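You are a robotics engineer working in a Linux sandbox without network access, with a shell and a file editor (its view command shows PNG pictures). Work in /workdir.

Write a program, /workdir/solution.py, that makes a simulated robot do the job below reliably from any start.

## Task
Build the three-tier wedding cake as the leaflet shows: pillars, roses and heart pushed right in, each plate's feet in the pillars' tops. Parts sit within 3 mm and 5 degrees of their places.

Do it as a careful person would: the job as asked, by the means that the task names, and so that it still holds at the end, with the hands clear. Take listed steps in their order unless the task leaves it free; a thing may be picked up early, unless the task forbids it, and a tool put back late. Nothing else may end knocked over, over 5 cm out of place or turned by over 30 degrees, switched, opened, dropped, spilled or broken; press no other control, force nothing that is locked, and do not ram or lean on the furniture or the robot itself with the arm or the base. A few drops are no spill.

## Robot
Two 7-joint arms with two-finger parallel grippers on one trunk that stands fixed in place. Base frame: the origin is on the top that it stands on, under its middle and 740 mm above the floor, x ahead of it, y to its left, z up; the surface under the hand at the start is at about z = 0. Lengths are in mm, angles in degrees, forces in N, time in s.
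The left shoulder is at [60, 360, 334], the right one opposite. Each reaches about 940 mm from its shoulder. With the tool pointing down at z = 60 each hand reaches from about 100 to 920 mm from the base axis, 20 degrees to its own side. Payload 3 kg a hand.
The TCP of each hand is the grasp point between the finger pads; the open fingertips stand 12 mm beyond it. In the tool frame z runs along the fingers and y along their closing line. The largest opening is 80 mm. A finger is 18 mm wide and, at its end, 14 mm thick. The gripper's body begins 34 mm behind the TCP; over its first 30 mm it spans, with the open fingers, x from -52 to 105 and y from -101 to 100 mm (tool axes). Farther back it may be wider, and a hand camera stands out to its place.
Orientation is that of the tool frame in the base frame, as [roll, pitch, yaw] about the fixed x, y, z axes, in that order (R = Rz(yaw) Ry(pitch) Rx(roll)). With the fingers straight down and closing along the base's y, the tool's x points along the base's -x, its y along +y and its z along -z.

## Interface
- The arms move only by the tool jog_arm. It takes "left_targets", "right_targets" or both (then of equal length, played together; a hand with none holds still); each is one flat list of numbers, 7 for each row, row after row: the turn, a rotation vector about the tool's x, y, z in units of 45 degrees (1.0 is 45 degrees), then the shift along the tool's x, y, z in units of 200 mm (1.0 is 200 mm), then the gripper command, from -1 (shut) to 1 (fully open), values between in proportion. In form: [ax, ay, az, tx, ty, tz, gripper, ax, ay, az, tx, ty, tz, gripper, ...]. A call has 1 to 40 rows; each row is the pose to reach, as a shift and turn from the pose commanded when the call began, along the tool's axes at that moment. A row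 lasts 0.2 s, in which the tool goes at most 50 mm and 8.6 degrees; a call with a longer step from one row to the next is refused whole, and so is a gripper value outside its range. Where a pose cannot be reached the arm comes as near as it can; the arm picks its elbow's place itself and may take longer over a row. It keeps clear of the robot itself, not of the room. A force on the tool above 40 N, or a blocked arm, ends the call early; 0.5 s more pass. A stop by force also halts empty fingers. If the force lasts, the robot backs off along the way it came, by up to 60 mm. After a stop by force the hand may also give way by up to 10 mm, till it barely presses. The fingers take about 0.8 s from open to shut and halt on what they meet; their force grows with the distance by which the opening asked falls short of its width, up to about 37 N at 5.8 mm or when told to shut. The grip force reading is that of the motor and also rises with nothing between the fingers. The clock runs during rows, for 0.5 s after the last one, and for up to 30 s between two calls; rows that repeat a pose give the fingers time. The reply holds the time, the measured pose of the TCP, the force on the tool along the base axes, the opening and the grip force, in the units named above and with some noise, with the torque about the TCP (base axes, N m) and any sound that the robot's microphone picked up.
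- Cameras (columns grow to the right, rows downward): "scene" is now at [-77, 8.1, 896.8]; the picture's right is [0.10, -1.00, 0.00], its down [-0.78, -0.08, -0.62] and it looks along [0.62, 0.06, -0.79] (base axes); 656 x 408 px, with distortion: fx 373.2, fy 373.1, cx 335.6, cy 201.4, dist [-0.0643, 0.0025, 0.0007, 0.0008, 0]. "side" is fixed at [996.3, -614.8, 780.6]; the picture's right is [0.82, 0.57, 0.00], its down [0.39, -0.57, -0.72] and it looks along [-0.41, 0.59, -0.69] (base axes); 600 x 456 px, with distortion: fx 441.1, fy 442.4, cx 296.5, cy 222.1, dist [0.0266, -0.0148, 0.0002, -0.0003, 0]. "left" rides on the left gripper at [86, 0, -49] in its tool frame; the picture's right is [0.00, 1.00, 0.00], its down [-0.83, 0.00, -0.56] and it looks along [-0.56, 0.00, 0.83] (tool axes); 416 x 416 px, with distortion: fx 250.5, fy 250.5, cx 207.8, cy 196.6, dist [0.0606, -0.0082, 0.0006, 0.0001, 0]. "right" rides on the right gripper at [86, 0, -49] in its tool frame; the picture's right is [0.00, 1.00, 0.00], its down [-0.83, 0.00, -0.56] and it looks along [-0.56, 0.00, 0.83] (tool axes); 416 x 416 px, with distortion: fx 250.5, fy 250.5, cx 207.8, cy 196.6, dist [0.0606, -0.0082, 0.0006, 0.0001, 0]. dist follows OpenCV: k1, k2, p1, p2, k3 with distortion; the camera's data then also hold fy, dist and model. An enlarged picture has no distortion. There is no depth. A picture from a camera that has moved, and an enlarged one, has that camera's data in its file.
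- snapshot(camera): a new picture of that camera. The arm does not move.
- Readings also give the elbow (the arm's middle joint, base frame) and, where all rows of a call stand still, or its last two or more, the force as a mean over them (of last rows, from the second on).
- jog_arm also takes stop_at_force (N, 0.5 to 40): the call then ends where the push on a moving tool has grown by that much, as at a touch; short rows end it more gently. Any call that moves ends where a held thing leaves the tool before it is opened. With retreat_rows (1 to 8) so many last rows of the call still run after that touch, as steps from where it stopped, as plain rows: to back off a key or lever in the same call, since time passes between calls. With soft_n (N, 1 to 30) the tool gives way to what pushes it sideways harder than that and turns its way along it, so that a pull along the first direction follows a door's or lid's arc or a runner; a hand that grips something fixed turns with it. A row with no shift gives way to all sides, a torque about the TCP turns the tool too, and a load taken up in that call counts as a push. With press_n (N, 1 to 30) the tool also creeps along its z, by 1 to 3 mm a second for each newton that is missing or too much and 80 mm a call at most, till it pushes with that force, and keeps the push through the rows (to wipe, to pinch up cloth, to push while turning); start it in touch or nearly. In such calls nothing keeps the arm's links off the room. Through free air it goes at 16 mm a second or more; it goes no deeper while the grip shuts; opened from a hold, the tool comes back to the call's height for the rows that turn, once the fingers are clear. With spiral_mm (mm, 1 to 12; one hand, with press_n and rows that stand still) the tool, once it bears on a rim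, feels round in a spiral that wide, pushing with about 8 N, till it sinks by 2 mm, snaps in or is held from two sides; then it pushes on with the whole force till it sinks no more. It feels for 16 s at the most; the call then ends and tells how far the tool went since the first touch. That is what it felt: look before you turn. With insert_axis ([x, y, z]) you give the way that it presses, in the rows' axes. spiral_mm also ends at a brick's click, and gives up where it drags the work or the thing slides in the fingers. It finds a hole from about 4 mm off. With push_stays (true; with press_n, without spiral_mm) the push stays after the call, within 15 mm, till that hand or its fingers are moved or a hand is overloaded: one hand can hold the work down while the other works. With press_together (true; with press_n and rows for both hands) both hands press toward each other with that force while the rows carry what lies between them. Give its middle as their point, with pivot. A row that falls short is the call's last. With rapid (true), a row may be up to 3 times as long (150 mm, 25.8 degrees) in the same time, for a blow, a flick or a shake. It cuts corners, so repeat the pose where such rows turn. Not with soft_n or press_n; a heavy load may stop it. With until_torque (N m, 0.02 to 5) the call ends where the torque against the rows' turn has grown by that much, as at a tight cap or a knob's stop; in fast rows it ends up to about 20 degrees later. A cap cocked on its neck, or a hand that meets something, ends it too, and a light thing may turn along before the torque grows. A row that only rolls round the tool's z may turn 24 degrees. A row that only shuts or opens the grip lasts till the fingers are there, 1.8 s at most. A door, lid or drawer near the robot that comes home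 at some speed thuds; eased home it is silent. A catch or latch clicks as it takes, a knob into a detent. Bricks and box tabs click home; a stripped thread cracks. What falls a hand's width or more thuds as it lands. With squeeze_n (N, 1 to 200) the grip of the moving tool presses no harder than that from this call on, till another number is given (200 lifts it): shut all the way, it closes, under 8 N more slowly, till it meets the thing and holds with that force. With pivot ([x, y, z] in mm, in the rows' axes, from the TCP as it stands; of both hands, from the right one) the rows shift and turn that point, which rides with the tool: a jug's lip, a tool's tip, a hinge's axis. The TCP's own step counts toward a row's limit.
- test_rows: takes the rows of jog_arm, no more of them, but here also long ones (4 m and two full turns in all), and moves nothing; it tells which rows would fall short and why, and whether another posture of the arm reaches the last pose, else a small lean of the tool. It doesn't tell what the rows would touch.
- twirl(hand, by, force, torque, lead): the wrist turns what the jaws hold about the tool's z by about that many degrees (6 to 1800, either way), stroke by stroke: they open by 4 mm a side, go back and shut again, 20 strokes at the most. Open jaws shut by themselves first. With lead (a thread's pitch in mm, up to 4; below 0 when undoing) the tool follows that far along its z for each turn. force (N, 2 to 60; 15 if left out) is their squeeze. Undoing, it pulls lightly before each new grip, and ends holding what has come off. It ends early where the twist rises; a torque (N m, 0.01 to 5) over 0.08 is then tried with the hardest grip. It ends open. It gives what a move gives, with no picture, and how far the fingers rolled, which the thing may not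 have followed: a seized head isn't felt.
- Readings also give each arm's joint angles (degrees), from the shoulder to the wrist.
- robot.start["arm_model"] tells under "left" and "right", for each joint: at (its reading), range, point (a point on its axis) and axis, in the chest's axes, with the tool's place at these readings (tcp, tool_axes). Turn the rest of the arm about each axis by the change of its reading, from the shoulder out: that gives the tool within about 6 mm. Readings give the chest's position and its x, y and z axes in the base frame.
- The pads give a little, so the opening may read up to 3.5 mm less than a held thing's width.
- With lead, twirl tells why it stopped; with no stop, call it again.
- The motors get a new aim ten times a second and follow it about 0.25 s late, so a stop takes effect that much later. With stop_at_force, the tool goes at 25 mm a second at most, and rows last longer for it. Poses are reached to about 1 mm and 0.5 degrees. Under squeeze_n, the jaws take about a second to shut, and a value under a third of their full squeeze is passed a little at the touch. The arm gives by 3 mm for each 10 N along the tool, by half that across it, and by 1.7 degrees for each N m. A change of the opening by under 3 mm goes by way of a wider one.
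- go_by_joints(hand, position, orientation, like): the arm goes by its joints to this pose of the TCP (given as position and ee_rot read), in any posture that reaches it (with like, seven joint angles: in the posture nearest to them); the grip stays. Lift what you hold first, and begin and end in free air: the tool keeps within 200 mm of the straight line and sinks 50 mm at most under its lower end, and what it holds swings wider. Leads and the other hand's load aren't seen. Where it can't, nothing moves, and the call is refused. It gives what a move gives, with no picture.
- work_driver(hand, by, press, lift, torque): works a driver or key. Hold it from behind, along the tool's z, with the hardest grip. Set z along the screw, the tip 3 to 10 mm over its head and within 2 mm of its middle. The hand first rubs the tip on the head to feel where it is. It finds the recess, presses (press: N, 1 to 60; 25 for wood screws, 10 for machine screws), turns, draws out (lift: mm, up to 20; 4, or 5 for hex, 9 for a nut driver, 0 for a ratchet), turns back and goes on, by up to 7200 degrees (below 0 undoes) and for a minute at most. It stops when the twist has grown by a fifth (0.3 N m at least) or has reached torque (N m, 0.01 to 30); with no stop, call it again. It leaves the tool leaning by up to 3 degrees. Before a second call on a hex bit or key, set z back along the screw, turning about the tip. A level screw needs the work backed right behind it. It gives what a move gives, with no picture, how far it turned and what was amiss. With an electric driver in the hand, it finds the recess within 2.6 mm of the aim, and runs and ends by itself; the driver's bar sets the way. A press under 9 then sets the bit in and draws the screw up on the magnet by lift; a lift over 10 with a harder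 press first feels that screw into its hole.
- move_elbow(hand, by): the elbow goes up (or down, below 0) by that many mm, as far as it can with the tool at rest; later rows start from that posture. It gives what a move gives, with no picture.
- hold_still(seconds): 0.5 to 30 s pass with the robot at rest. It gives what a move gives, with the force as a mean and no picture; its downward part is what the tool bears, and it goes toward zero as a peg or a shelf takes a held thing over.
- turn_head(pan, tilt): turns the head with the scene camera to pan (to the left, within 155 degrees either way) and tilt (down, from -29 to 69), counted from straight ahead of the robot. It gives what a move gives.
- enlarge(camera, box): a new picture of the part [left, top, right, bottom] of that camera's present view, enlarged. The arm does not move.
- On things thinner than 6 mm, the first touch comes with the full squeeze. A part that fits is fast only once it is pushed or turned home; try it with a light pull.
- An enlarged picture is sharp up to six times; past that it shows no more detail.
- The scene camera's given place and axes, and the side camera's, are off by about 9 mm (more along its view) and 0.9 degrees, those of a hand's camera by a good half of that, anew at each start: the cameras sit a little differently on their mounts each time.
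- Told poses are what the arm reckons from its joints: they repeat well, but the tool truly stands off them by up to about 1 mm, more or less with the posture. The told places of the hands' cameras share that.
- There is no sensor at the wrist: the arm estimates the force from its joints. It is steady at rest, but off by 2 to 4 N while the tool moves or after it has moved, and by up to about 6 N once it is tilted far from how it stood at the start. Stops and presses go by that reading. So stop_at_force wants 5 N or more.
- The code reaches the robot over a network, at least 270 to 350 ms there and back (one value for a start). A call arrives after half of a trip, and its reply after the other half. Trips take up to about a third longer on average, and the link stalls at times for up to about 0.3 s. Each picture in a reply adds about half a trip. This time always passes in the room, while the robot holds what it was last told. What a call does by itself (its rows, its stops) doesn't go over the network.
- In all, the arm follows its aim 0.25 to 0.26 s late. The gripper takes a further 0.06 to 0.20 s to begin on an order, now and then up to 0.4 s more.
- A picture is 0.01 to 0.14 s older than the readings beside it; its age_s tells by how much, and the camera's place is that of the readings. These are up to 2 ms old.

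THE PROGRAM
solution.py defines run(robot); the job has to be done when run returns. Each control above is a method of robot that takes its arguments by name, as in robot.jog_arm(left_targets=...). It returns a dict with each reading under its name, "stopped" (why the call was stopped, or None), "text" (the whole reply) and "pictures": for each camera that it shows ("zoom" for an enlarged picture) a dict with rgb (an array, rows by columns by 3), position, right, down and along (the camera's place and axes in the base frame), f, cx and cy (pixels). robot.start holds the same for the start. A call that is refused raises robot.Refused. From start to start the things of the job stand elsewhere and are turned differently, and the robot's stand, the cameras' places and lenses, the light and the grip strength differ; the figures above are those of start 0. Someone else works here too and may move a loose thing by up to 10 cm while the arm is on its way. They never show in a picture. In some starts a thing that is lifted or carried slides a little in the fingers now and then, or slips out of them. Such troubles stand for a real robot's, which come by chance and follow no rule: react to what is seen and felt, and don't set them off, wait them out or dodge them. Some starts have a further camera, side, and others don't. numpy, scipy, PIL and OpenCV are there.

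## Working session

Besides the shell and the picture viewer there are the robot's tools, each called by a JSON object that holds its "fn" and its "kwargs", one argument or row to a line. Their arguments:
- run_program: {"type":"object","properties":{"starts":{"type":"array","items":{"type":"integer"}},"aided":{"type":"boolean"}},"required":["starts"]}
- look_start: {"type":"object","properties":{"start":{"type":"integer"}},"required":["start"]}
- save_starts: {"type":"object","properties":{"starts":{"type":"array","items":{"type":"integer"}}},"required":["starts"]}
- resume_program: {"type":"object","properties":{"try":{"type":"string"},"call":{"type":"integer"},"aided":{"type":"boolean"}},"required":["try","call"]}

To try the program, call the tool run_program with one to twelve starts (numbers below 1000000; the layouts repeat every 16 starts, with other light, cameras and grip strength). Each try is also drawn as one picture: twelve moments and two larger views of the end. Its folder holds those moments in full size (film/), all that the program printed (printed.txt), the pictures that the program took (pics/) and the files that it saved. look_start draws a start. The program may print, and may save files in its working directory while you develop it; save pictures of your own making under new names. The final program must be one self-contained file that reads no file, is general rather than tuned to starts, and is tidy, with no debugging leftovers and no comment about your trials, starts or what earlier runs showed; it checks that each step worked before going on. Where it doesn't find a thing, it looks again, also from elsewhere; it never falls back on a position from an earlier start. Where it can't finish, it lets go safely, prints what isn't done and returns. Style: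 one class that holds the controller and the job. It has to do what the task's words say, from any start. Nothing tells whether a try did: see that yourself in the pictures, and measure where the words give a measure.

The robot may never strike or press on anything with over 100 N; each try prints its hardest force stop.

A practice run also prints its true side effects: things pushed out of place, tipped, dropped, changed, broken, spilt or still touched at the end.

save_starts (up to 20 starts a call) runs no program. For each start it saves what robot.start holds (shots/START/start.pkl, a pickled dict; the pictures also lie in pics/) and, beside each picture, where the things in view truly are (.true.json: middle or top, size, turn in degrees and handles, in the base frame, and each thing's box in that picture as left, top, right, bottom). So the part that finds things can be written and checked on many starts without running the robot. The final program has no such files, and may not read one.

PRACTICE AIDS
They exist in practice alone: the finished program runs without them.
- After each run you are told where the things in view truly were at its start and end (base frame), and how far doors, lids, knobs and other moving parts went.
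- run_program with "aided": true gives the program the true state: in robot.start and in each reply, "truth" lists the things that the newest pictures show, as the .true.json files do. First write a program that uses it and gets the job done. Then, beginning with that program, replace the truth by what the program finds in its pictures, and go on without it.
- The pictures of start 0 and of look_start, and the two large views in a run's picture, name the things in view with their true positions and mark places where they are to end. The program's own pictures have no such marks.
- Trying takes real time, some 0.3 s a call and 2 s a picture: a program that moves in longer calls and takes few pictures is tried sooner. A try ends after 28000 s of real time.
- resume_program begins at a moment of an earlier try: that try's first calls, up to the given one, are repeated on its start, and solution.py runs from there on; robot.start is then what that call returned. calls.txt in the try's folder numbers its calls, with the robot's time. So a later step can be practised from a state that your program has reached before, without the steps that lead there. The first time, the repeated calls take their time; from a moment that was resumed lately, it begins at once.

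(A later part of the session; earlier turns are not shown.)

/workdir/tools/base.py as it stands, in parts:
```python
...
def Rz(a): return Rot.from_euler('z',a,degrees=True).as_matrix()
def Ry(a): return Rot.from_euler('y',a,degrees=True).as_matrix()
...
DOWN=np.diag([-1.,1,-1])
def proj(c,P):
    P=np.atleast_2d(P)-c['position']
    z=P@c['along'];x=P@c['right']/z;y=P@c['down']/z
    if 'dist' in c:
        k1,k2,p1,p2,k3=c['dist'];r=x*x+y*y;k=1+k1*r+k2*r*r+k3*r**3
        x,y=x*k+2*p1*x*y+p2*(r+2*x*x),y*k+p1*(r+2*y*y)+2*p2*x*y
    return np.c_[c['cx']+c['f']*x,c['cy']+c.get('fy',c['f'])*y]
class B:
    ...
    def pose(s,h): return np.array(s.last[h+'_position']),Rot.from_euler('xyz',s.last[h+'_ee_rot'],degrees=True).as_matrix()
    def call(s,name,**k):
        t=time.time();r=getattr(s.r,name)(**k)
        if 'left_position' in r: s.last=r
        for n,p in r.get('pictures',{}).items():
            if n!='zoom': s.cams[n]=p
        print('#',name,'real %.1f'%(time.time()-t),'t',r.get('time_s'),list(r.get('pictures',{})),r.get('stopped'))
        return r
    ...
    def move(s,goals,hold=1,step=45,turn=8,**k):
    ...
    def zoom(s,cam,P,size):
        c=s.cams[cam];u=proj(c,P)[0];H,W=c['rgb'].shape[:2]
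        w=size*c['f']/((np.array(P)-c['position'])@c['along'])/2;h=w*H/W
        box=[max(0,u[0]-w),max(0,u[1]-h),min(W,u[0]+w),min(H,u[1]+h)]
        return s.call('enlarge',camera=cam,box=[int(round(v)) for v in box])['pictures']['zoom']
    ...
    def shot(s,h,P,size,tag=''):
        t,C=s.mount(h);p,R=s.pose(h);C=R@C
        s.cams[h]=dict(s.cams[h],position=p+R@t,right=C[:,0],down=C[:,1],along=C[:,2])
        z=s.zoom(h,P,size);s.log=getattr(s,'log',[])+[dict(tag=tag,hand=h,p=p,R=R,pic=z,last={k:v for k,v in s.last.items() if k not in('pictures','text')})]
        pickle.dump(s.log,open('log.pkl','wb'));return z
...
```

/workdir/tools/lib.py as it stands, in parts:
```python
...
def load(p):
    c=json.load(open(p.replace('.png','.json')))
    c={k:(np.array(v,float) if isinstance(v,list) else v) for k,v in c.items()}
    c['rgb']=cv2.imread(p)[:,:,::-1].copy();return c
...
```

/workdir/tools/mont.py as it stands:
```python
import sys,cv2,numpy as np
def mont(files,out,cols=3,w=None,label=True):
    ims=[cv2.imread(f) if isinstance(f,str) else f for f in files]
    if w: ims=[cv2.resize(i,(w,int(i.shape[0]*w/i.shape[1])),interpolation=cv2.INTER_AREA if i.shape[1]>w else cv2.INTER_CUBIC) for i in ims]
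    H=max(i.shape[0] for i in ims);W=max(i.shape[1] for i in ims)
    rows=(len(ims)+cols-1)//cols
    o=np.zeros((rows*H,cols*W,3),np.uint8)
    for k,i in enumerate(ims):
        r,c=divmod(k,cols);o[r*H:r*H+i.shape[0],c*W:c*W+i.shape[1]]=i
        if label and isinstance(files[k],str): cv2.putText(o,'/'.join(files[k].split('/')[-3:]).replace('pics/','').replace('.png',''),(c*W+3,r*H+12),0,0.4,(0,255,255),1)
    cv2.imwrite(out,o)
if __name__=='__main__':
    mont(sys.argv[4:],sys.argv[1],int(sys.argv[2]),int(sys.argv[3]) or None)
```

View /tmp/m.png

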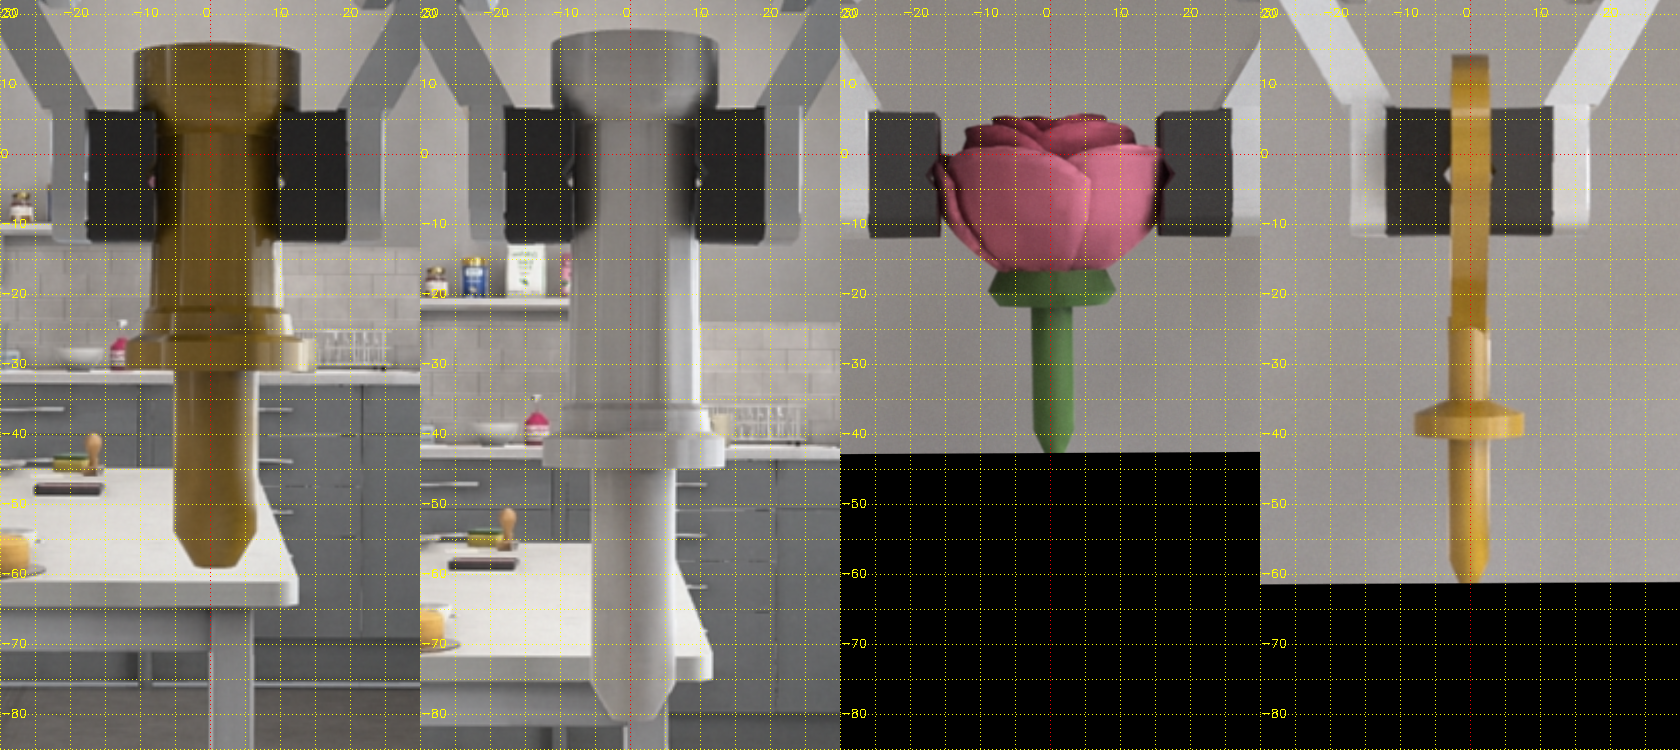

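View /tmp/m2.png

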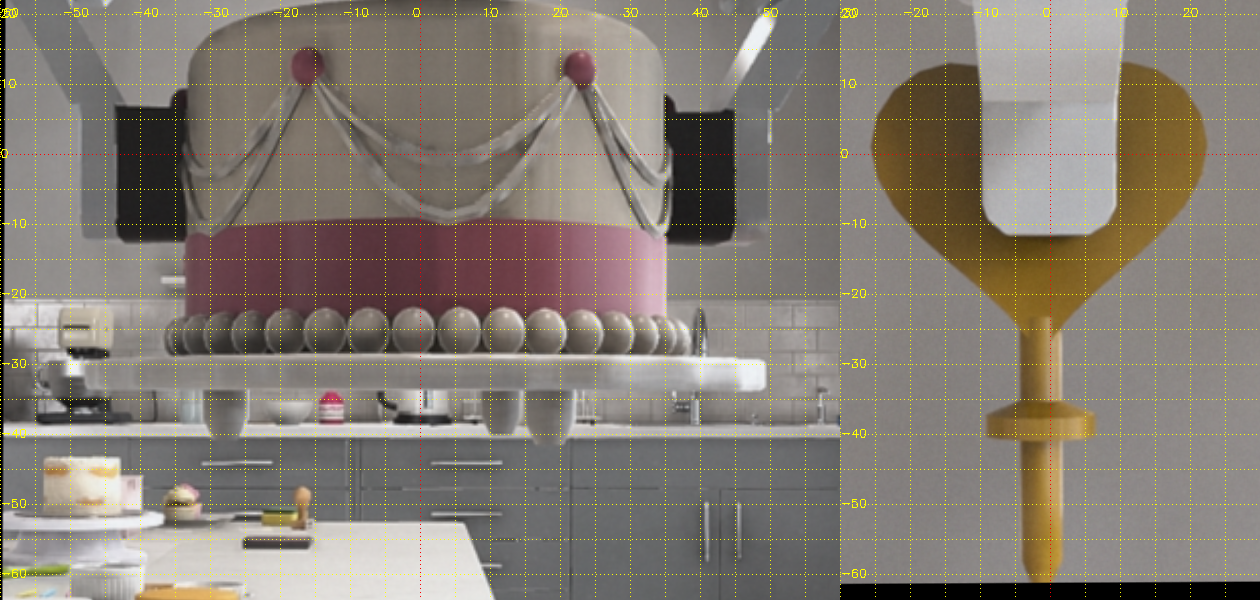

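View /tmp/m3.png

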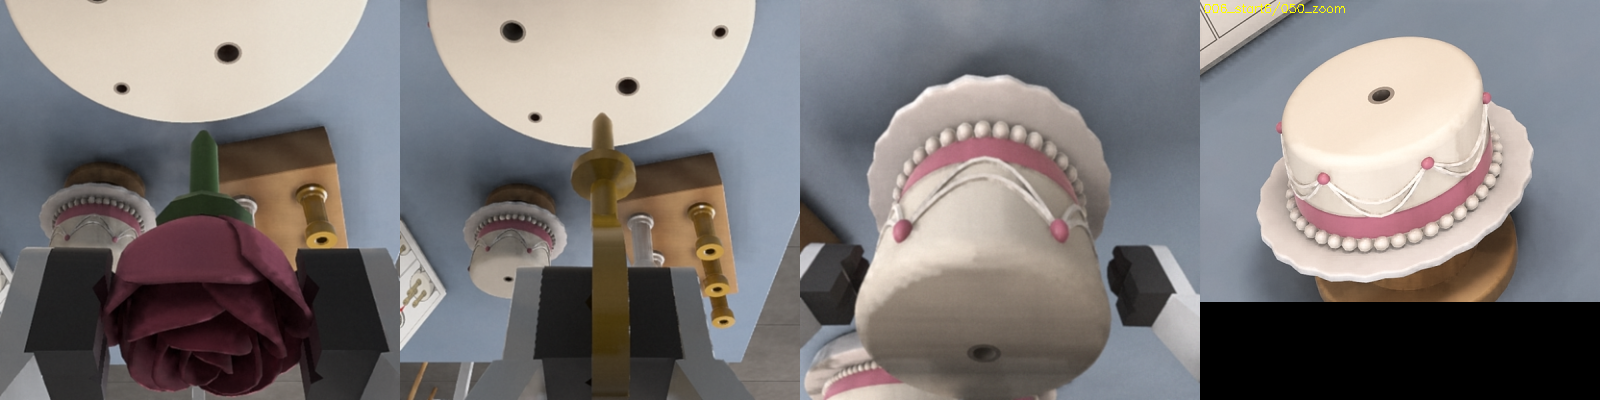

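```bash
cd /workdir
cat > tools/kin.py <<'E'
import numpy as np, pickle, json, glob
from scipy.spatial.transform import Rotation as Rot
from base import Rz,Ry,Rx,DOWN
def rod(v):
    import cv2
    return cv2.Rodrigues(np.asarray(v,float))[0]
def rv(R):
    return Rot.from_matrix(R).as_rotvec()
class Arm:
    def __init__(s,st,h):
        m=st['arm_model'][h];s.at=np.array(m['at']);s.rng=np.array(m['range']);c=np.array(st['chest position'])
        s.pt=np.array(m['point'])+c;s.ax=np.array(m['axis']);s.ax/=np.linalg.norm(s.ax,axis=1)[:,None];s.tcp=np.array(m['tcp'])+c;s.R=np.array(m['tool_axes']).T
    def fk(s,q):
        R=np.eye(3);t=np.zeros(3);P=[];A=[]
        for p,a,d in zip(s.pt,s.ax,np.radians(q-s.at)):
            P.append(R@p+t);A.append(R@a);S=rod(a*d);t=t+R@(p-S@p);R=R@S
        return R@s.tcp+t,R@s.R,np.array(P),np.array(A)
    def ik(s,p,R,q0,rest=None):
        q=np.array(q0,float);rest=np.array([0,10,0,110,0,70,-45.]) if rest is None else rest
        lo,hi=s.rng[:,0]+4,s.rng[:,1]-4
        for it in range(60):
            t,Q,P,A=s.fk(q);e=np.r_[(p-t)/300,rv(R@Q.T)]
            J=np.r_[np.cross(A,t-P).T/300,A.T]
            Ji=J.T@np.linalg.inv(J@J.T+1e-3*np.eye(6))
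            pull=np.radians(rest-q)*[.3,0,1,0,.5,0,0]+np.radians(np.clip(lo+20-q,0,None)-np.clip(q-hi+20,0,None))*3
            d=Ji@e+(pull-Ji@J@pull)*(0.3 if it<40 else 0)
            d=np.degrees(d);d*=min(1,20/max(np.abs(d).max(),1e-9));q=np.clip(q+d,lo,hi)
            if np.abs(d).max()<0.1 and np.linalg.norm(e)<2e-3:break
        return q if np.linalg.norm(e)<5e-3 else None
    def solve(s,p,R):
        best=None
        az=np.degrees(np.arctan2(p[1]-s.pt[0][1],p[0]-60))*np.sign(s.ax[0][2])
        for q7 in(-45,60,-150):
            q=s.ik(p,R,[az,10,0,110,0,70,q7])
            if q is not None: return q
def boxpts(lo,hi,sp=10):
    ax=[np.linspace(a,b,max(2,int(np.ceil((b-a)/sp))+1)) for a,b in zip(lo,hi)]
    G=np.stack(np.meshgrid(*ax,indexing='ij'),-1).reshape(-1,3)
    return G[((G==lo)|(G==hi)).any(1)]
BODY=np.concatenate([boxpts(np.array(a),np.array(b),sp) for a,b,sp in [((-21,-100,-50),(21,100,-34),10),((-30,-103,-110),(30,103,-55),15),((-53,-19,-84),(-29,19,-44),10),((72,-16,-84),(108,16,-48),10),((-42,-42,-185),(42,42,-110),20),((-30,-98,-160),(30,98,-110),25)]])
def fingers(g):
    f=np.r_[boxpts(np.array([-9,0,-6]),np.array([9,14,12]),6),boxpts(np.array([-10,10,-34]),np.array([10,25,-20]),7)]+[0,g/2,0]
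    return np.r_[f,f*[1,-1,1]]
def sd(P,ob):
    if ob[0]=='c':
        _,x,y,r,z0,z1=ob;d=np.c_[np.hypot(P[:,0]-x,P[:,1]-y)-r,np.abs(P[:,2]-(z0+z1)/2)-(z1-z0)/2]
    else:
        _,c,R,h=ob;d=np.abs((P-c)@R)-h
    return np.linalg.norm(np.maximum(d,0),axis=1)+np.minimum(d.max(1),0)
def links(arm,q):
    t,R,P,A=arm.fk(q);S=[np.r_[P[3]+(P[4]-P[3])*k,65] for k in np.linspace(0,1,7)]
    S+=[np.r_[P[4]+A[5]*k,60] for k in(-65,65)]+[np.r_[t-R[:,2]*k,55] for k in(170,215)]
    return np.array(S)
def truth(s):
    seen={}
    for f in glob.glob(f'/workdir/shots/{s}/pics/*.true.json'):
        for t in json.load(open(f))['things']:seen[(t['name'],tuple(t['centre']))]=t
    return list(seen.values())
E
cat > /tmp/two.py <<'E'
import sys;sys.path.insert(0,'/workdir/tools')
from kin import *
LEAF={5:(345,-190,95),11:(335,-250,100)}
for s in range(16):
    st=pickle.load(open(f'shots/{s}/start.pkl','rb'));arms={h:Arm(st,h) for h in('left','right')}
    if s==0:print(arms['left'].rng,arms['right'].rng, arms['right'].fk(np.array([12.4, 22.4, -2.5, 108.3, 1.4, 49.3, 59.3]))[0])
    T=truth(s);g=lambda n:[t for t in T if n in t['name']]
    B=np.array(g('bottom')[0]['centre'] if g('bottom') else [615,50,44.]);M=g('middle')[0];H=g('heart')[0]
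    L=(*g('leaflet')[0]['centre'][:2],g('leaflet')[0]['yaw']) if g('leaflet') else LEAF[s]
    obs={'board':('c',*B[:2],122,0,12),'cake':('c',*B[:2],102,0,88)}
    for k in range(3):
        a=np.radians(120*k);obs[f'rose{k}']=('c',B[0]+79*np.cos(a),B[1]+79*np.sin(a),16,88,115);obs[f'pil{k}']=('c',B[0]-48*np.cos(a),B[1]-48*np.sin(a),13,88,148)
    R=Rz(H['yaw']);obs['block']=('b',np.array([*H['centre'][:2],22])-R[:,0]*96,R,np.array([125,30,22]));obs['heart']=('b',np.array([*H['centre'][:2],70]),R,np.array([24,4,27]))
    R=Rz(L[2]-90)@Ry(-24);obs['leaf']=('b',np.array([L[0],L[1],133])+Rz(L[2]-90)@[37,0,0],R,np.array([4,210,146]))
    obs['table']=('b',np.array([500,0,-50]),np.eye(3),np.array([900,900,50]))
    def hand(C,az,phi,side,gap=60,zc=3,out=0):
        R=Rz(az+180)@Ry(-phi)@DOWN
        if side<0:R=R@Rz(180)
        c=np.array(C)+Rz(az)@[np.sqrt(79**2-(gap/2)**2)+out,0,0]
        return c-R@[-9*side,0,zc],R
    res=[]
    for psi in range(-10,100,10):
      for phi,sl,sr in[(20,1,1),(25,1,1),(30,1,1)]:
        worst=(99,'');Q={}
        for C,ps,out in(([*M['centre'][:2],38],psi,10),([B[0],B[1],150],psi+90-M['yaw'],10)):
            for h,az,side in(('left',ps,sl),('right',ps+180,sr)):
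                p,R=hand(C,az,phi,side,out=out);P=np.r_[BODY,fingers(60)]@R.T+p
                worst=min(worst,min((sd(P,o).min(),h[0]+str(C[2])+n) for n,o in obs.items()))
        if worst[0]>3:
          for C,ps,out in(([*M['centre'][:2],38],psi,10),([*M['centre'][:2],185],psi,0),([B[0],B[1],185],psi+90-M['yaw'],0),([B[0],B[1],150],psi+90-M['yaw'],10)):
            S={}
            for h,az,side in(('left',ps,sl),('right',ps+180,sr)):
                p,R=hand(C,az,phi,side,out=out);q=arms[h].ik(p,R,Q[h]) if Q.get(h) is not None else arms[h].solve(p,R);Q[h]=q
                if q is None: worst=(-99,h[0]+str(C[2])+'ik');break
                S[h]=links(arms[h],q);worst=min(worst,min(((sd(S[h][:,:3],o)-S[h][:,3]).min(),h[0]+'arm'+n) for n,o in obs.items()))
            if len(S)<2:break
            a,b=S['left'],S['right'];worst=min(worst,((np.linalg.norm(a[:,None,:3]-b[None,:,:3],axis=2)-a[:,3:]-b[:,3]).min(),'armarm'))
        res.append((round(worst[0]),psi,phi,worst[1]))
    print(s,M['yaw'],sorted(res)[::-1][:3],'n',sum(r[0]>5 for r in res),[(r[1],r[0],r[3]) for r in res if r[2]==20 and r[1] in(30,50,70)])
E
time python3 /tmp/two.py
```

```text
[[-164.  164.]
 [ -99.   99.]
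 [-164.  164.]
 [   6.  174.]
 [-164.  164.]
 [ -33.  179.]
 [-209.  119.]] [[-164.  164.]
 [ -99.   99.]
 [-164.  164.]
 [   6.  174.]
 [-164.  164.]
 [ -33.  179.]
 [-209.  119.]] [ 680.01983661 -249.61747435  199.9717293 ]
0 110.0 [(16, 90, 20, 'r38cake'), (14, 90, 25, 'r38cake'), (12, 90, 30, 'r38board')] n 4 [(30, -4, 'l38heart'), (50, -20, 'rarmleaf'), (70, -4, 'rarmleaf')]
1 89.0 [(23, 50, 20, 'r150rose2'), (23, 30, 20, 'r150rose2'), (22, 20, 20, 'l150rose0')] n 15 [(30, 23, 'r150rose2'), (50, 23, 'r150rose2'), (70, -9, 'r38cake')]
2 96.0 [(6, 90, 20, 'rarmleaf'), (3, 90, 30, 'r38rose1'), (3, 90, 25, 'rarmleaf')] n 1 [(30, -25, 'rarmleaf'), (50, -46, 'rarmleaf'), (70, -24, 'rarmleaf')]
3 68.0 [(22, 60, 20, 'r150rose2'), (20, 60, 25, 'r150rose2'), (19, 60, 30, 'r150rose2')] n 11 [(30, 2, 'l38block'), (50, 16, 'l38block'), (70, 14, 'r38cake')]
4 124.0 [(10, 50, 20, 'l38block'), (4, 60, 20, 'rarmleaf'), (2, 40, 20, 'l38block')] n 1 [(30, 2, 'l38block'), (50, 10, 'l38block'), (70, -7, 'r38cake')]
5 83.0 [(3, 30, 20, 'l38block'), (3, 10, 20, 'rarmleaf'), (2, 10, 25, 'l38block')] n 0 [(30, 3, 'l38block'), (50, -4, 'l38heart'), (70, 1, 'r38cake')]
6 106.0 [(23, 50, 20, 'r150rose2'), (21, 50, 25, 'r150rose2'), (17, 40, 20, 'l38block')] n 6 [(30, 2, 'l38block'), (50, 23, 'r150rose2'), (70, -3, 'r38cake')]
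7 117.0 [(23, 90, 20, 'l38table'), (23, 80, 20, 'l38table'), (23, 60, 20, 'r150rose2')] n 18 [(30, 13, 'l38block'), (50, 22, 'l150rose0'), (70, 21, 'r150rose2')]
8 116.0 [(5, 70, 20, 'r38cake'), (4, 90, 20, 'r38cake'), (2, 20, 20, 'l38block')] n 0 [(30, -29, 'rarmleaf'), (50, -15, 'rarmleaf'), (70, 5, 'r38cake')]
9 83.0 [(6, 0, 20, 'rarmleaf'), (5, 10, 20, 'rarmleaf'), (-5, 0, 25, 'rarmleaf')] n 1 [(30, -20, 'rarmleaf'), (50, -42, 'rarmleaf'), (70, -50, 'rarmleaf')]
10 93.0 [(10, 40, 20, 'l38block'), (7, 40, 25, 'l38block'), (3, 40, 30, 'l38block')] n 2 [(30, 2, 'l38block'), (50, -3, 'r38cake'), (70, -25, 'r38cake')]
11 68.0 [(23, 40, 20, 'l38table'), (22, 50, 20, 'r150rose2'), (21, 40, 25, 'rarmleaf')] n 9 [(30, 13, 'l38block'), (50, 22, 'r150rose2'), (70, 3, 'r38cake')]
12 89.0 [(5, 30, 20, 'l38block'), (3, 0, 20, 'l38block'), (3, -10, 30, 'l38block')] n 0 [(30, 5, 'l38block'), (50, -12, 'rarmleaf'), (70, -9, 'r38cake')]
13 60.0 [(23, 30, 20, 'l38table'), (23, 0, 20, 'l38table'), (22, 30, 25, 'l38table')] n 19 [(30, 23, 'l38table'), (50, -3, 'rarmleaf'), (70, -6, 'rarmleaf')]
14 108.0 [(3, 10, 20, 'l38block'), (2, 30, 20, 'l38block'), (2, 20, 20, 'l38block')] n 0 [(30, 2, 'l38block'), (50, -4, 'l38heart'), (70, -16, 'r38cake')]
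15 93.0 [(2, 20, 20, 'l38heart'), (2, 10, 20, 'l38block'), (2, 0, 20, 'l38block')] n 0 [(30, -1, 'l38heart'), (50, -16, 'r38cake'), (70, -13, 'r38cake')]
real	0m9.669s
user	0m9.667s
sys	0m0.096s
```

```bash
cd /workdir; cat > /tmp/v.py <<'E'
import sys;sys.path.insert(0,'/workdir/tools')
from kin import *
from lib import *
ims=[]
for s,cam,box in((4,'side',(0,0,456,300)),(8,'side',(200,0,600,263)),(0,'scene',(150,0,656,333)),(3,'side',(0,0,456,300))):
    st=pickle.load(open(f'shots/{s}/start.pkl','rb'));c=st['pictures'][cam];k=2
    im=cv2.resize(c['rgb'][:,:,::-1],None,fx=k,fy=k,interpolation=cv2.INTER_CUBIC)
    for h in('left','right'):
        a=Arm(st,h);t,R,P,A=a.fk(a.at)
        def ln(p,q,col):u=proj(c,np.array([p,q]))*k;cv2.line(im,tuple(u[0].astype(int)),tuple(u[1].astype(int)),col,2)
        ln(P[3],P[4],(0,255,0));ln(P[4],P[4]+A[5]*130,(0,0,255));ln(P[4],P[4]-A[5]*50,(255,0,0));ln(t,t-R[:,2]*280,(0,255,255));ln(t-R[:,2]*135,t-R[:,2]*135-R[:,1]*95,(255,0,255))
    ims.append(cv2.resize(im[box[1]*k:box[3]*k,box[0]*k:box[2]*k],(700,460)))
mont(ims,'/tmp/m.png',2)
E
python3 /tmp/v.py
```

```text
(no output)
```

View /tmp/m.png

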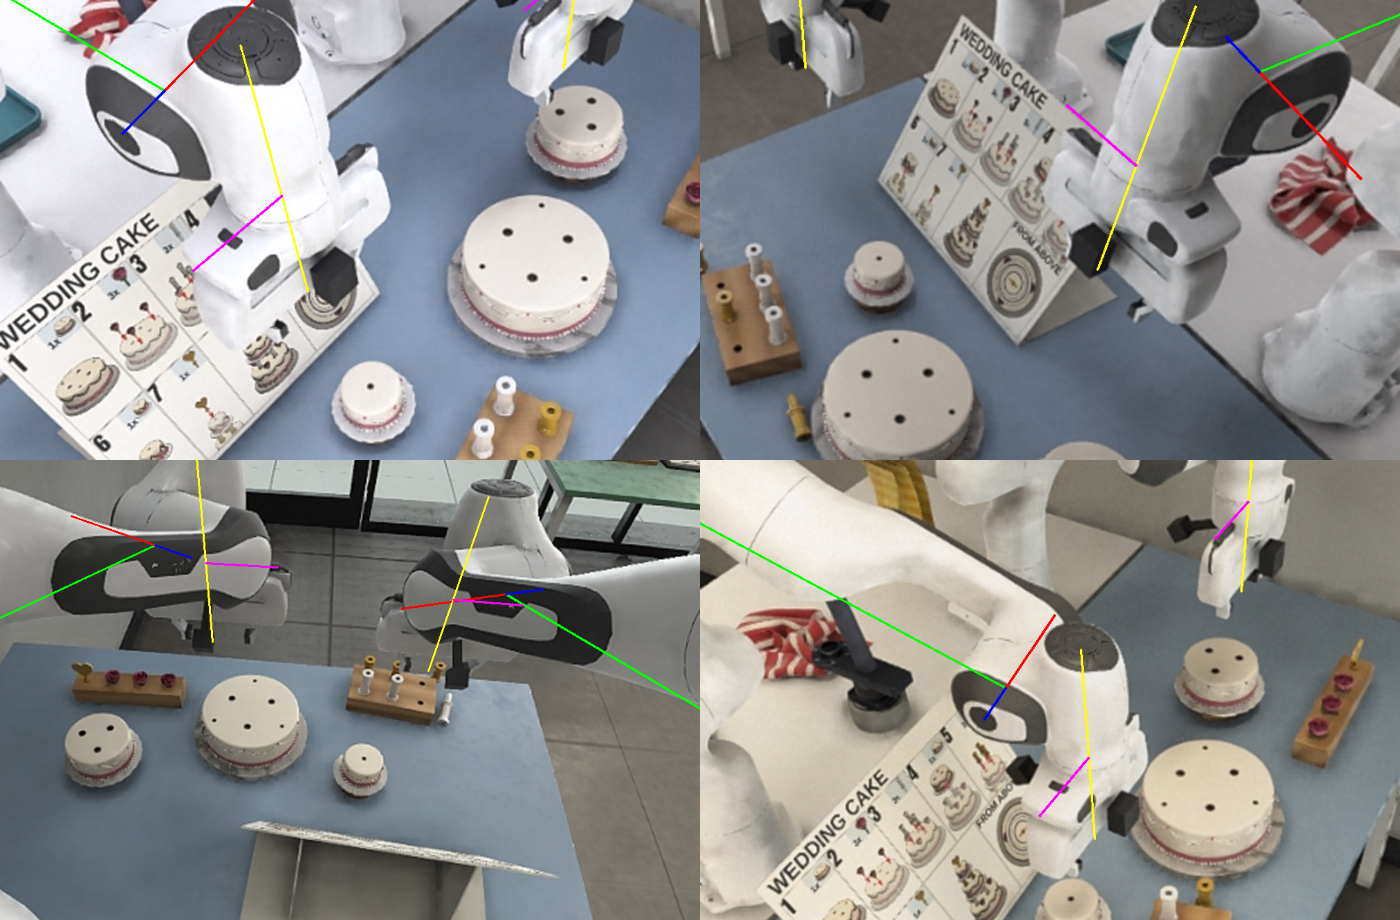

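```bash
cd /workdir; python3 - <<'E'
s=open('tools/kin.py').read()
a=s.index('def links');b=s.index('def truth')
s=s[:a]+'''def links(arm,q):
    t,R,P,A=arm.fk(q);side=A[5]*np.sign(-arm.pt[0][1]);f=A[4]*np.sign(A[4]@(P[3]-P[4]))
    S=[np.r_[P[4]+f*d+side*o,r] for d,o,r in[(0,-10,50),(0,40,48),(0,88,48),(50,100,42),(100,100,42),(150,75,45),(200,35,55),(250,0,62),(310,0,62),(380,0,65)]]
    S+=[np.r_[t-R[:,2]*k,50] for k in(165,205,245)]
    return np.array(S)
'''+s[b:]
open('tools/kin.py','w').write(s)
s=open('/tmp/two.py').read()
s=s[:s.index('    def hand(')].replace('Ry(-24)','Ry(-26.5)').replace('[37,0,0]','[30,0,0]').replace('[4,210,146]','[4,210,149]')+'''
    def hand(C,az,phi,side,gap=60,zc=5,out=0):
        R=Rz(az+180)@Ry(-phi)@DOWN
        if side<0:R=R@Rz(180)
        c=np.array(C)+Rz(az)@[np.sqrt(79**2-(gap/2)**2)+out,0,0]
        return c-R@[-9*side,0,zc],R
    def one(h,az,phi,side):
        worst=(40,'')
        for C,a in(([*M['centre'][:2],38],az),([B[0],B[1],150],az+90-M['yaw'])):
            p,R=hand(C,a,phi,side,out=6);P=np.r_[BODY,fingers(60)]@R.T+p
            worst=min(worst,min((sd(P,o).min(),str(C[2])+n) for n,o in obs.items()))
        if worst[0]<0:return worst
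        best=(-99,'ik')
        for sw in(0,-60,60):
            w=worst;q=None;rest=np.array([0,10,sw,110,0,70,0.])
            for C,a in(([*M['centre'][:2],38],az),([B[0],B[1],150],az+90-M['yaw']),([B[0],B[1],185],az+90-M['yaw'])):
                p,R=hand(C,a,phi,side,out=6)
                if q is None:q=arms[h].solve(p,R)
                if q is not None:q=arms[h].ik(p,R,q,rest)
                if q is None:w=(-99,'ik'+str(C[2]));break
                S=links(arms[h],q);w=min(w,min(((sd(S[:,:3],o)-S[:,3]).min()-5,f'arm{n}{sw}') for n,o in obs.items()))
            best=max(best,w)
            if best==worst:break
        return best
    res=[]
    for psi in range(-10,150,10):
        r={}
        for h,az in(('left',psi),('right',psi+180)):
            for side in(1,-1):
                r[h,side]=max((round(w[0]),-phi,w[1]) for phi in ((18,24,32,40) if side>0 else (14,20,30)) for w in [one(h,az,phi,side)])
        for sl,sr in((1,1),(1,-1),(-1,1)):
            res.append((min(r['left',sl][0],r['right',sr][0]),psi,sl,sr,r['left',sl][1:],r['right',sr][1:]))
    print(s,M['yaw'],'n',sum(r[0]>8 for r in res))
    for k in((1,1),(1,-1),(-1,1)):print('    ',max(r for r in res if r[2:4]==k))
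'''
open('/tmp/two2.py','w').write(s)
E
time python3 /tmp/two2.py | tail -n +14
```

```text
0 110.0 n 23
     (26, 80, 1, 1, (-18, '38table'), (-18, '38table'))
     (26, 80, 1, -1, (-18, '38table'), (-14, '38table'))
     (26, 80, -1, 1, (-14, '38table'), (-18, '38table'))
1 89.0 n 22
     (26, 0, 1, 1, (-18, '38table'), (-18, '38table'))
     (26, 0, 1, -1, (-18, '38table'), (-14, '38table'))
     (26, 0, -1, 1, (-14, '38table'), (-18, '38table'))
2 96.0 n 37
     (22, 40, 1, 1, (-18, '150pil2'), (-18, '150rose2'))
     (26, 130, 1, -1, (-18, '38table'), (-14, '150pil1'))
     (22, 40, -1, 1, (-14, '150pil2'), (-18, '150rose2'))
3 68.0 n 20
     (22, 60, 1, 1, (-18, '150pil2'), (-18, '150rose2'))
     (26, 100, 1, -1, (-18, '38table'), (-14, '38table'))
     (26, 40, -1, 1, (-14, '38table'), (-18, '38table'))
4 124.0 n 12
     (15, 50, 1, 1, (-18, '38block'), (-18, '150pil0'))
     (16, 90, 1, -1, (-18, '38table'), (-14, '38cake'))
     (26, 30, -1, 1, (-14, '38table'), (-18, '38table'))
5 83.0 n 16
     (14, 10, 1, 1, (-18, '38block'), (-18, '150pil0'))
     (23, 120, 1, -1, (-18, '150rose1'), (-14, '38cake'))
     (22, 10, -1, 1, (-14, '38heart'), (-18, '150pil0'))
6 106.0 n 20
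     (22, 50, 1, 1, (-18, '150pil2'), (-18, '150rose2'))
     (22, 50, 1, -1, (-18, '150pil2'), (-14, '150pil0'))
     (26, 20, -1, 1, (-14, '38table'), (-18, '38table'))
7 117.0 n 41
     (26, 90, 1, 1, (-18, '38table'), (-18, '38table'))
     (26, 90, 1, -1, (-18, '38table'), (-14, '38table'))
     (26, 90, -1, 1, (-14, '38table'), (-18, '38table'))
8 116.0 n 22
     (22, 60, 1, 1, (-18, '150pil2'), (-18, '38cake'))
     (23, 40, 1, -1, (-18, '150rose0'), (-14, '150pil0'))
     (26, 30, -1, 1, (-14, '38table'), (-18, '38table'))
9 83.0 n 31
     (26, 50, 1, 1, (-18, '38table'), (-18, '38table'))
     (26, 110, 1, -1, (-18, '38table'), (-14, '38table'))
     (26, 50, -1, 1, (-14, '38table'), (-18, '38table'))
10 93.0 n 7
     (15, 40, 1, 1, (-18, '38block'), (-18, '38cake'))
     (15, 40, 1, -1, (-18, '38block'), (-14, '38cake'))
     (25, 10, -1, 1, (-14, '150rose0'), (-18, '150pil0'))
11 68.0 n 20
     (26, 40, 1, 1, (-18, '38table'), (-18, '38table'))
     (26, 40, 1, -1, (-18, '38table'), (-14, '38table'))
     (26, 40, -1, 1, (-14, '38table'), (-18, '38table'))
12 89.0 n 20
     (24, 50, 1, 1, (-18, '150pil2'), (-18, '38cake'))
     (24, 50, 1, -1, (-18, '150pil2'), (-14, '38cake'))
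     (26, 0, -1, 1, (-14, '38table'), (-18, '38table'))
13 60.0 n 37
     (26, 90, 1, 1, (-18, '38table'), (-18, '38table'))
     (26, 30, 1, -1, (-18, '38table'), (-14, '38table'))
     (26, 30, -1, 1, (-14, '38table'), (-18, '38table'))
14 108.0 n 6
     (8, 20, 1, 1, (-18, '38block'), (-18, '38table'))
     (8, 20, 1, -1, (-18, '38block'), (-14, '38table'))
     (26, 20, -1, 1, (-14, '38block'), (-18, '38table'))
15 93.0 n 5
     (8, 10, 1, 1, (-18, '38block'), (-18, '150pil0'))
     (8, 10, 1, -1, (-18, '38block'), (-14, '150pil0'))
     (26, 0, -1, 1, (-14, '38table'), (-18, '38table'))
real	1m14.576s
user	1m14.629s
sys	0m0.064s
```

```bash
cd /workdir
cat > /tmp/e1.py <<'E'
def run(robot):
    b=B(robot)
    off={'left':np.array([0.9,-1.3,0.2]),'right':np.array([0.6,-0.8,1.1])}
    def hands(C,psi,out,phi=24,gap=60,zc=3):
        o={}
        for h,az in(('left',psi),('right',psi+180)):
            R=Rz(az+180)@Ry(-phi)@DOWN
            c=np.array(C)+off[h]+Rz(az)@[np.sqrt(79**2-(gap/2)**2)+out,0,0]
            o[h]=[(c-R@[-9,0,zc],R,gap)]
        return o
    def sq(psi):
        u=Rz(psi)[:,0];r=b.call('hold_still',seconds=0.5)
        L,R=np.array(r['left_mean force']),np.array(r['right_mean force'])
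        print('SQ',np.round([L@u,R@u,L[2],R[2],(b.pose('left')[0]-b.pose('right')[0])@u],1),r['left_finger_gap'],r['right_finger_gap'],r['left_finger_force'],r['right_finger_force'])
    def pics(C):
        b.shot('left',C,190);b.shot('right',C,190);b.zoom('side',C,300);b.zoom('scene',C,300)
    M=np.array([533,310,38.])
    b.zoom('side',M,300);b.zoom('scene',M,300)
    b.move({'left':hands(M+[0,0,200],50,15)['left']});b.move({'right':hands(M+[0,0,300],50,15)['right']})
    b.move(hands(M+[0,0,100],50,12),step=25);b.move(hands(M,50,10),step=20);sq(50)
    for out in(4,2,1,0,-1,-2):
        b.move(hands(M,50,out));sq(50)
    pics(M+[0,0,20])
    for dz in(3,10,40):
        b.move(hands(M+[0,0,dz],50,-2),step=10);sq(50)
    b.move(hands(M+[0,0,140],50,-2),step=15);sq(50)
    N=np.array([615,50,178.]);M2=M+[0,0,140]
    def path(A,a,Bb,bb,n):
        o={'left':[],'right':[]}
        for i in range(1,n+1):
            t=i/n;t=t*t*(3-2*t)
            for h,w in hands(A+(Bb-A)*t,a+(bb-a)*t,-2).items():o[h]+=w
        return o
    b.move(path(M2,50,N,34,24));sq(34);pics(N+[0,0,20])
    b.move(path(N,34,M2,50,24));sq(50)
    b.move(hands(M+[0,0,12],50,-2),step=15);sq(50)
    for dz in(3,1,0,-1):
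        b.move(hands(M+[0,0,dz],50,-2));sq(50)
    b.move(hands(M,50,10),step=4);b.move(hands(M+[0,0,200],50,12),step=25)
    b.move({'right':[([560,-200,350],DOWN)],'left':[([560,450,350],DOWN)]})
    b.zoom('side',M,300);b.zoom('scene',M,300)
E
cat tools/base.py /tmp/e1.py > solution.py
```

```text
(no output)
```

{"fn": "run_program", "kwargs": {
  "starts": [6],
  "aided": true
}}

```text
start 6: the program ran to its end; ended at 88 s after 54 calls; force stops 6, the hardest at 40 N; side effects: wc middle broken; picture: runs/007_start6/film.png
truly, at the start (base frame, mm): middle cake tier middle [533.0, 310.0, 62.0], turned 106.0 degrees; top cake tier middle [534.0, -223.0, 57.0], turned 86.0 degrees; heart topper middle [749.0, 473.0, 60.0], turned 94.0 degrees; tall white pillar middle [694.0, -311.0, 56.0], turned 105.0 degrees; short gold pillar middle [752.0, -296.0, 53.0], turned 105.0 degrees; sugar rose middle [763.0, 281.0, 47.0], turned 94.0 degrees; tall white pillar middle [678.0, -250.0, 56.0], turned 105.0 degrees; short gold pillar middle [736.0, -235.0, 53.0], turned 105.0 degrees; sugar rose middle [758.0, 345.0, 47.0], turned 94.0 degrees; tall white pillar middle [662.0, -189.0, 56.0], turned 105.0 degrees; short gold pillar middle [720.0, -174.0, 53.0], turned 105.0 degrees; sugar rose middle [753.0, 409.0, 47.0], turned 94.0 degrees; bottom cake tier middle [615.0, 50.0, 44.0], turned 90.0 degrees; wide wooden riser middle [533.0, 310.0, 18.0], turned 106.0 degrees; narrow wooden riser middle [534.0, -223.0, 18.0], turned 86.0 degrees; wedding cake leaflet middle [295.0, -197.0, 133.0], turned 99.0 degrees
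truly, at the end (base frame, mm): middle cake tier middle [542.0, 241.0, 37.0], turned 102.0 degrees; top cake tier middle [534.0, -223.0, 57.0], turned 86.0 degrees; heart topper middle [749.0, 473.0, 60.0], turned 94.0 degrees; tall white pillar middle [694.0, -311.0, 56.0], turned 105.0 degrees; short gold pillar middle [752.0, -296.0, 53.0], turned 105.0 degrees; sugar rose middle [763.0, 281.0, 47.0], turned 94.0 degrees; tall white pillar middle [678.0, -250.0, 56.0], turned 105.0 degrees; short gold pillar middle [736.0, -235.0, 53.0], turned 105.0 degrees; sugar rose middle [758.0, 345.0, 47.0], turned 94.0 degrees; tall white pillar middle [662.0, -189.0, 56.0], turned 105.0 degrees; short gold pillar middle [720.0, -174.0, 53.0], turned 105.0 degrees; sugar rose middle [753.0, 409.0, 47.0], turned 94.0 degrees; narrow wooden riser middle [534.0, -223.0, 18.0], turned 86.0 degrees; wide wooden riser middle [560.0, 352.0, 18.0], turned 109.0 degrees; pillar block middle [707.0, -242.0, 22.0], turned 105.0 degrees; wedding cake leaflet middle [295.0, -197.0, 133.0], turned 99.0 degrees
 13.2, 31.9]
   >> left joints allow a turn about the tool's z of: [110.0, -290.0] | right joints allow a turn about the tool's z of: [150.0, -260.0] | stops so far: 5, the hardest at 40 N | stopped in row 2 (right hand): the force on the tool passed its limit at 40 N (the readings are from after the stop); the commanded pose is now the measured one
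# hold_still real 1.3 t 76.6 [] None
SQ [ -0.4  -0.8   5.1   4.3 156.5] 60.0 59.9 0.2 0.0
# jog_arm real 3.6 t 79.0 [] stopped in row 8 (right hand): the force on the tool passed its limit at 40 N (the readings are from after the stop); the commanded pose is now the measured one
   left at [593.2 380.3  36.6] err [-0.2  0.7 -0.7] [-0.04 -0.2   0.18] F [2.2, 0.4, 0.9] M [0.05, 0.18, -0.49] gap 60.1 0.4 q [-3.7, 34.7, -2.6, 114.8, 23.6, 50.6, -154.2]
   right at [477.9 247.   61.9] err [ 3.8  8.7 23.7] [ 0.2  -1.94 -0.33] F [1.1, -2.4, 6.4] M [-0.38, 0.21, -0.03] gap 60.2 0.6 q [47.3, 48.1, 6.6, 96.9, -34.4, 11.6, 33.0]
   >> left joints allow a turn about the tool's z of: [100.0, -290.0] | right joints allow a turn about the tool's z of: [150.0, -260.0] | stops so far: 6, the hardest at 40 N | stopped in row 8 (right hand): the force on the tool passed its limit at 40 N (the readings are from after the stop); the commanded pose is now the measured one
# jog_arm real 2.4 t 81.9 [] None
   left at [594.5 381.1 236.6] err [-0.2 -0.  -0.7] [-0.04 -0.2   0.18] F [0.6, -1.3, -0.6] M [0.07, 0.1, -0.33] gap 60.0 0.1 q [-4.4, 13.8, -3.4, 113.4, 17.7, 71.7, -146.0]
   right at [473.2 237.  236.6] err [ 0.4  0.2 -1.6] [0.04 0.2  0.18] F [0.6, 0.2, -0.4] M [0.06, 0.14, -0.09] gap 60.0 0.0 q [36.4, 28.8, 20.5, 102.8, -23.1, 27.7, 20.7]
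   >> left joints allow a turn about the tool's z of: [60.0, -270.0] | right joints allow a turn about the tool's z of: [140.0, -250.0] | stops so far: 6, the hardest at 40 N
# jog_arm real 3.6 t 86.3 [] None
   right at [ 562.9 -199.2  348.4] err [ 2.9  0.8 -1.6] [-0.2  0.1  0.1] F [0.1, 0.6, 0.3] M [-0.07, 0.03, -0.13] gap 60.0 0.0 q [8.8, -4.0, 8.8, 120.7, 0.5, 63.4, 17.2]
   left at [560.2 450.3 349.5] err [ 0.2  0.3 -0.5] [-0.1 -0.   0.3] F [-0.2, -1.2, -0.5] M [0.03, 0.0, -0.1] gap 60.0 0.0 q [-5.9, -7.5, -4.1, 124.6, -0.5, 62.9, -9.5]
   >> left joints allow a turn about the tool's z of: [200.0, -130.0] | right joints allow a turn about the tool's z of: [100.0, -220.0] | stops so far: 6, the hardest at 40 N
# enlarge real 1.3 t None ['zoom'] None
# enlarge real 1.3 t None ['zoom'] None
```

```bash
cd /workdir; d=$(ls -d runs/* | tail -1); grep -v '^#.*None$\|joints allow' $d/printed.txt | head -8 | cut -c1-220;grep 'SQ\|^#.*[^e]$' $d/printed.txt; python3 tools/mont.py /tmp/m.png 4 440 $(ls $d/pics/*zoom.png)
```

```text
   left at [596.8 383.6 237.7] err [0.2 0.2 0.4] [ 0.06  0.07 -0.24] F [1.9, -0.1, -1.0] M [-0.03, 0.35, -0.25] gap 60.0 0.0 q [-1.3, 14.4, -6.8, 112.3, 18.2, 72.7, -146.7]
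   right at [470.9 234.3 337.8] err [-0.  -0.2 -0.4] [-0.06 -0.07  0.16] F [-0.4, 0.3, 1.4] M [-0.23, 0.06, -0.12] gap 60.0 0.0 q [31.8, 21.4, 26.7, 99.1, -18.4, 38.7, 16.9]
   left at [594.7 380.9 137.5] err [ 0.  -0.2  0.2] [ 0.14  0.01 -0.04] F [3.4, -0.4, 0.0] M [0.07, 0.51, -0.23] gap 60.0 0.1 q [-1.9, 23.1, -5.2, 115.9, 20.7, 60.9, -150.4]
   right at [472.6 237.1 138. ] err [-0.2  0.3 -0.2] [ 0.02 -0.13  0.16] F [-0.2, -0.4, 0.3] M [-0.09, -0.07, 0.03] gap 60.0 0.0 q [40.0, 38.3, 15.2, 102.6, -31.3, 18.2, 27.8]
   left at [593.2 379.4  37. ] err [-0.2 -0.2 -0.3] [ 0.06  0.07 -0.04] F [2.1, 0.5, 1.2] M [0.01, 0.41, -0.12] gap 60.0 0.0 q [-1.7, 34.8, -4.5, 114.6, 24.6, 51.3, -154.8]
   right at [473.9 238.7  37.9] err [-0.2  0.4 -0.3] [ 0.02 -0.13  0.16] F [0.8, 0.7, 0.1] M [-0.2, 0.03, -0.03] gap 60.0 0.0 q [45.3, 50.3, 8.2, 97.2, -34.7, 10.4, 32.1]
SQ [ 1.300e+00  9.000e-01 -5.000e-01  1.000e-01  1.847e+02] 60.0 60.0 0.0 0.1
   left at [590.2 374.7  37.2] err [ 0.7 -0.3 -0.1] [ 0.14  0.01 -0.04] F [0.2, 1.4, -1.6] M [-0.12, 0.11, -0.13] gap 60.0 0.0 q [-1.4, 34.3, -4.3, 115.4, 24.7, 50.7, -154.6]
SQ [ 1.300e+00  9.000e-01 -5.000e-01  1.000e-01  1.847e+02] 60.0 60.0 0.0 0.1
SQ [  0.8   0.7  -0.9  -0.4 173.4] 60.0 60.0 0.0 0.1
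SQ [  1.5   0.8  -1.6  -0.8 168.6] 60.0 60.0 0.0 0.1
SQ [  2.4   0.3  -0.9  -0.4 166.9] 60.0 60.0 0.0 0.1
SQ [  3.3  -0.5   2.   -1.  165.6] 60.0 60.0 0.0 0.1
SQ [  3.1  -1.7   0.6   0.4 162.9] 60.0 60.1 0.1 0.2
SQ [  4.9  -3.   -1.3   0.  161.9] 60.0 60.1 0.3 0.0
SQ [ 1.20e+00 -5.00e-01 -1.50e+00 -1.00e-01  1.62e+02] 60.1 60.1 0.2 0.3
SQ [  2.3  -2.6  -3.4  -1.5 161.5] 60.1 60.0 0.0 0.1
SQ [  2.6  -1.1  -0.7  -0.2 161.5] 60.1 60.1 0.0 0.3
SQ [  1.9  -0.8  -2.   -2.  161.6] 60.1 60.1 0.7 0.5
SQ [  1.3  -0.2   0.   -0.8 160.9] 60.0 60.0 0.0 0.0
SQ [5.000e-01 3.000e-01 0.000e+00 1.000e-01 1.612e+02] 60.0 60.0 0.1 0.0
SQ [  1.2  -0.7  -1.1   2.  160. ] 60.0 60.1 0.0 0.4
SQ [  1.7  -1.6  -1.1   3.4 158.7] 60.0 59.9 0.0 0.1
SQ [  1.3   1.4   5.    3.  157.4] 60.0 60.0 0.4 0.1
SQ [  2.2  -1.5   3.7   2.8 157.4] 60.0 60.0 0.0 0.1
SQ [ -0.4  -0.8   5.1   4.3 156.5] 60.0 59.9 0.2 0.0
```

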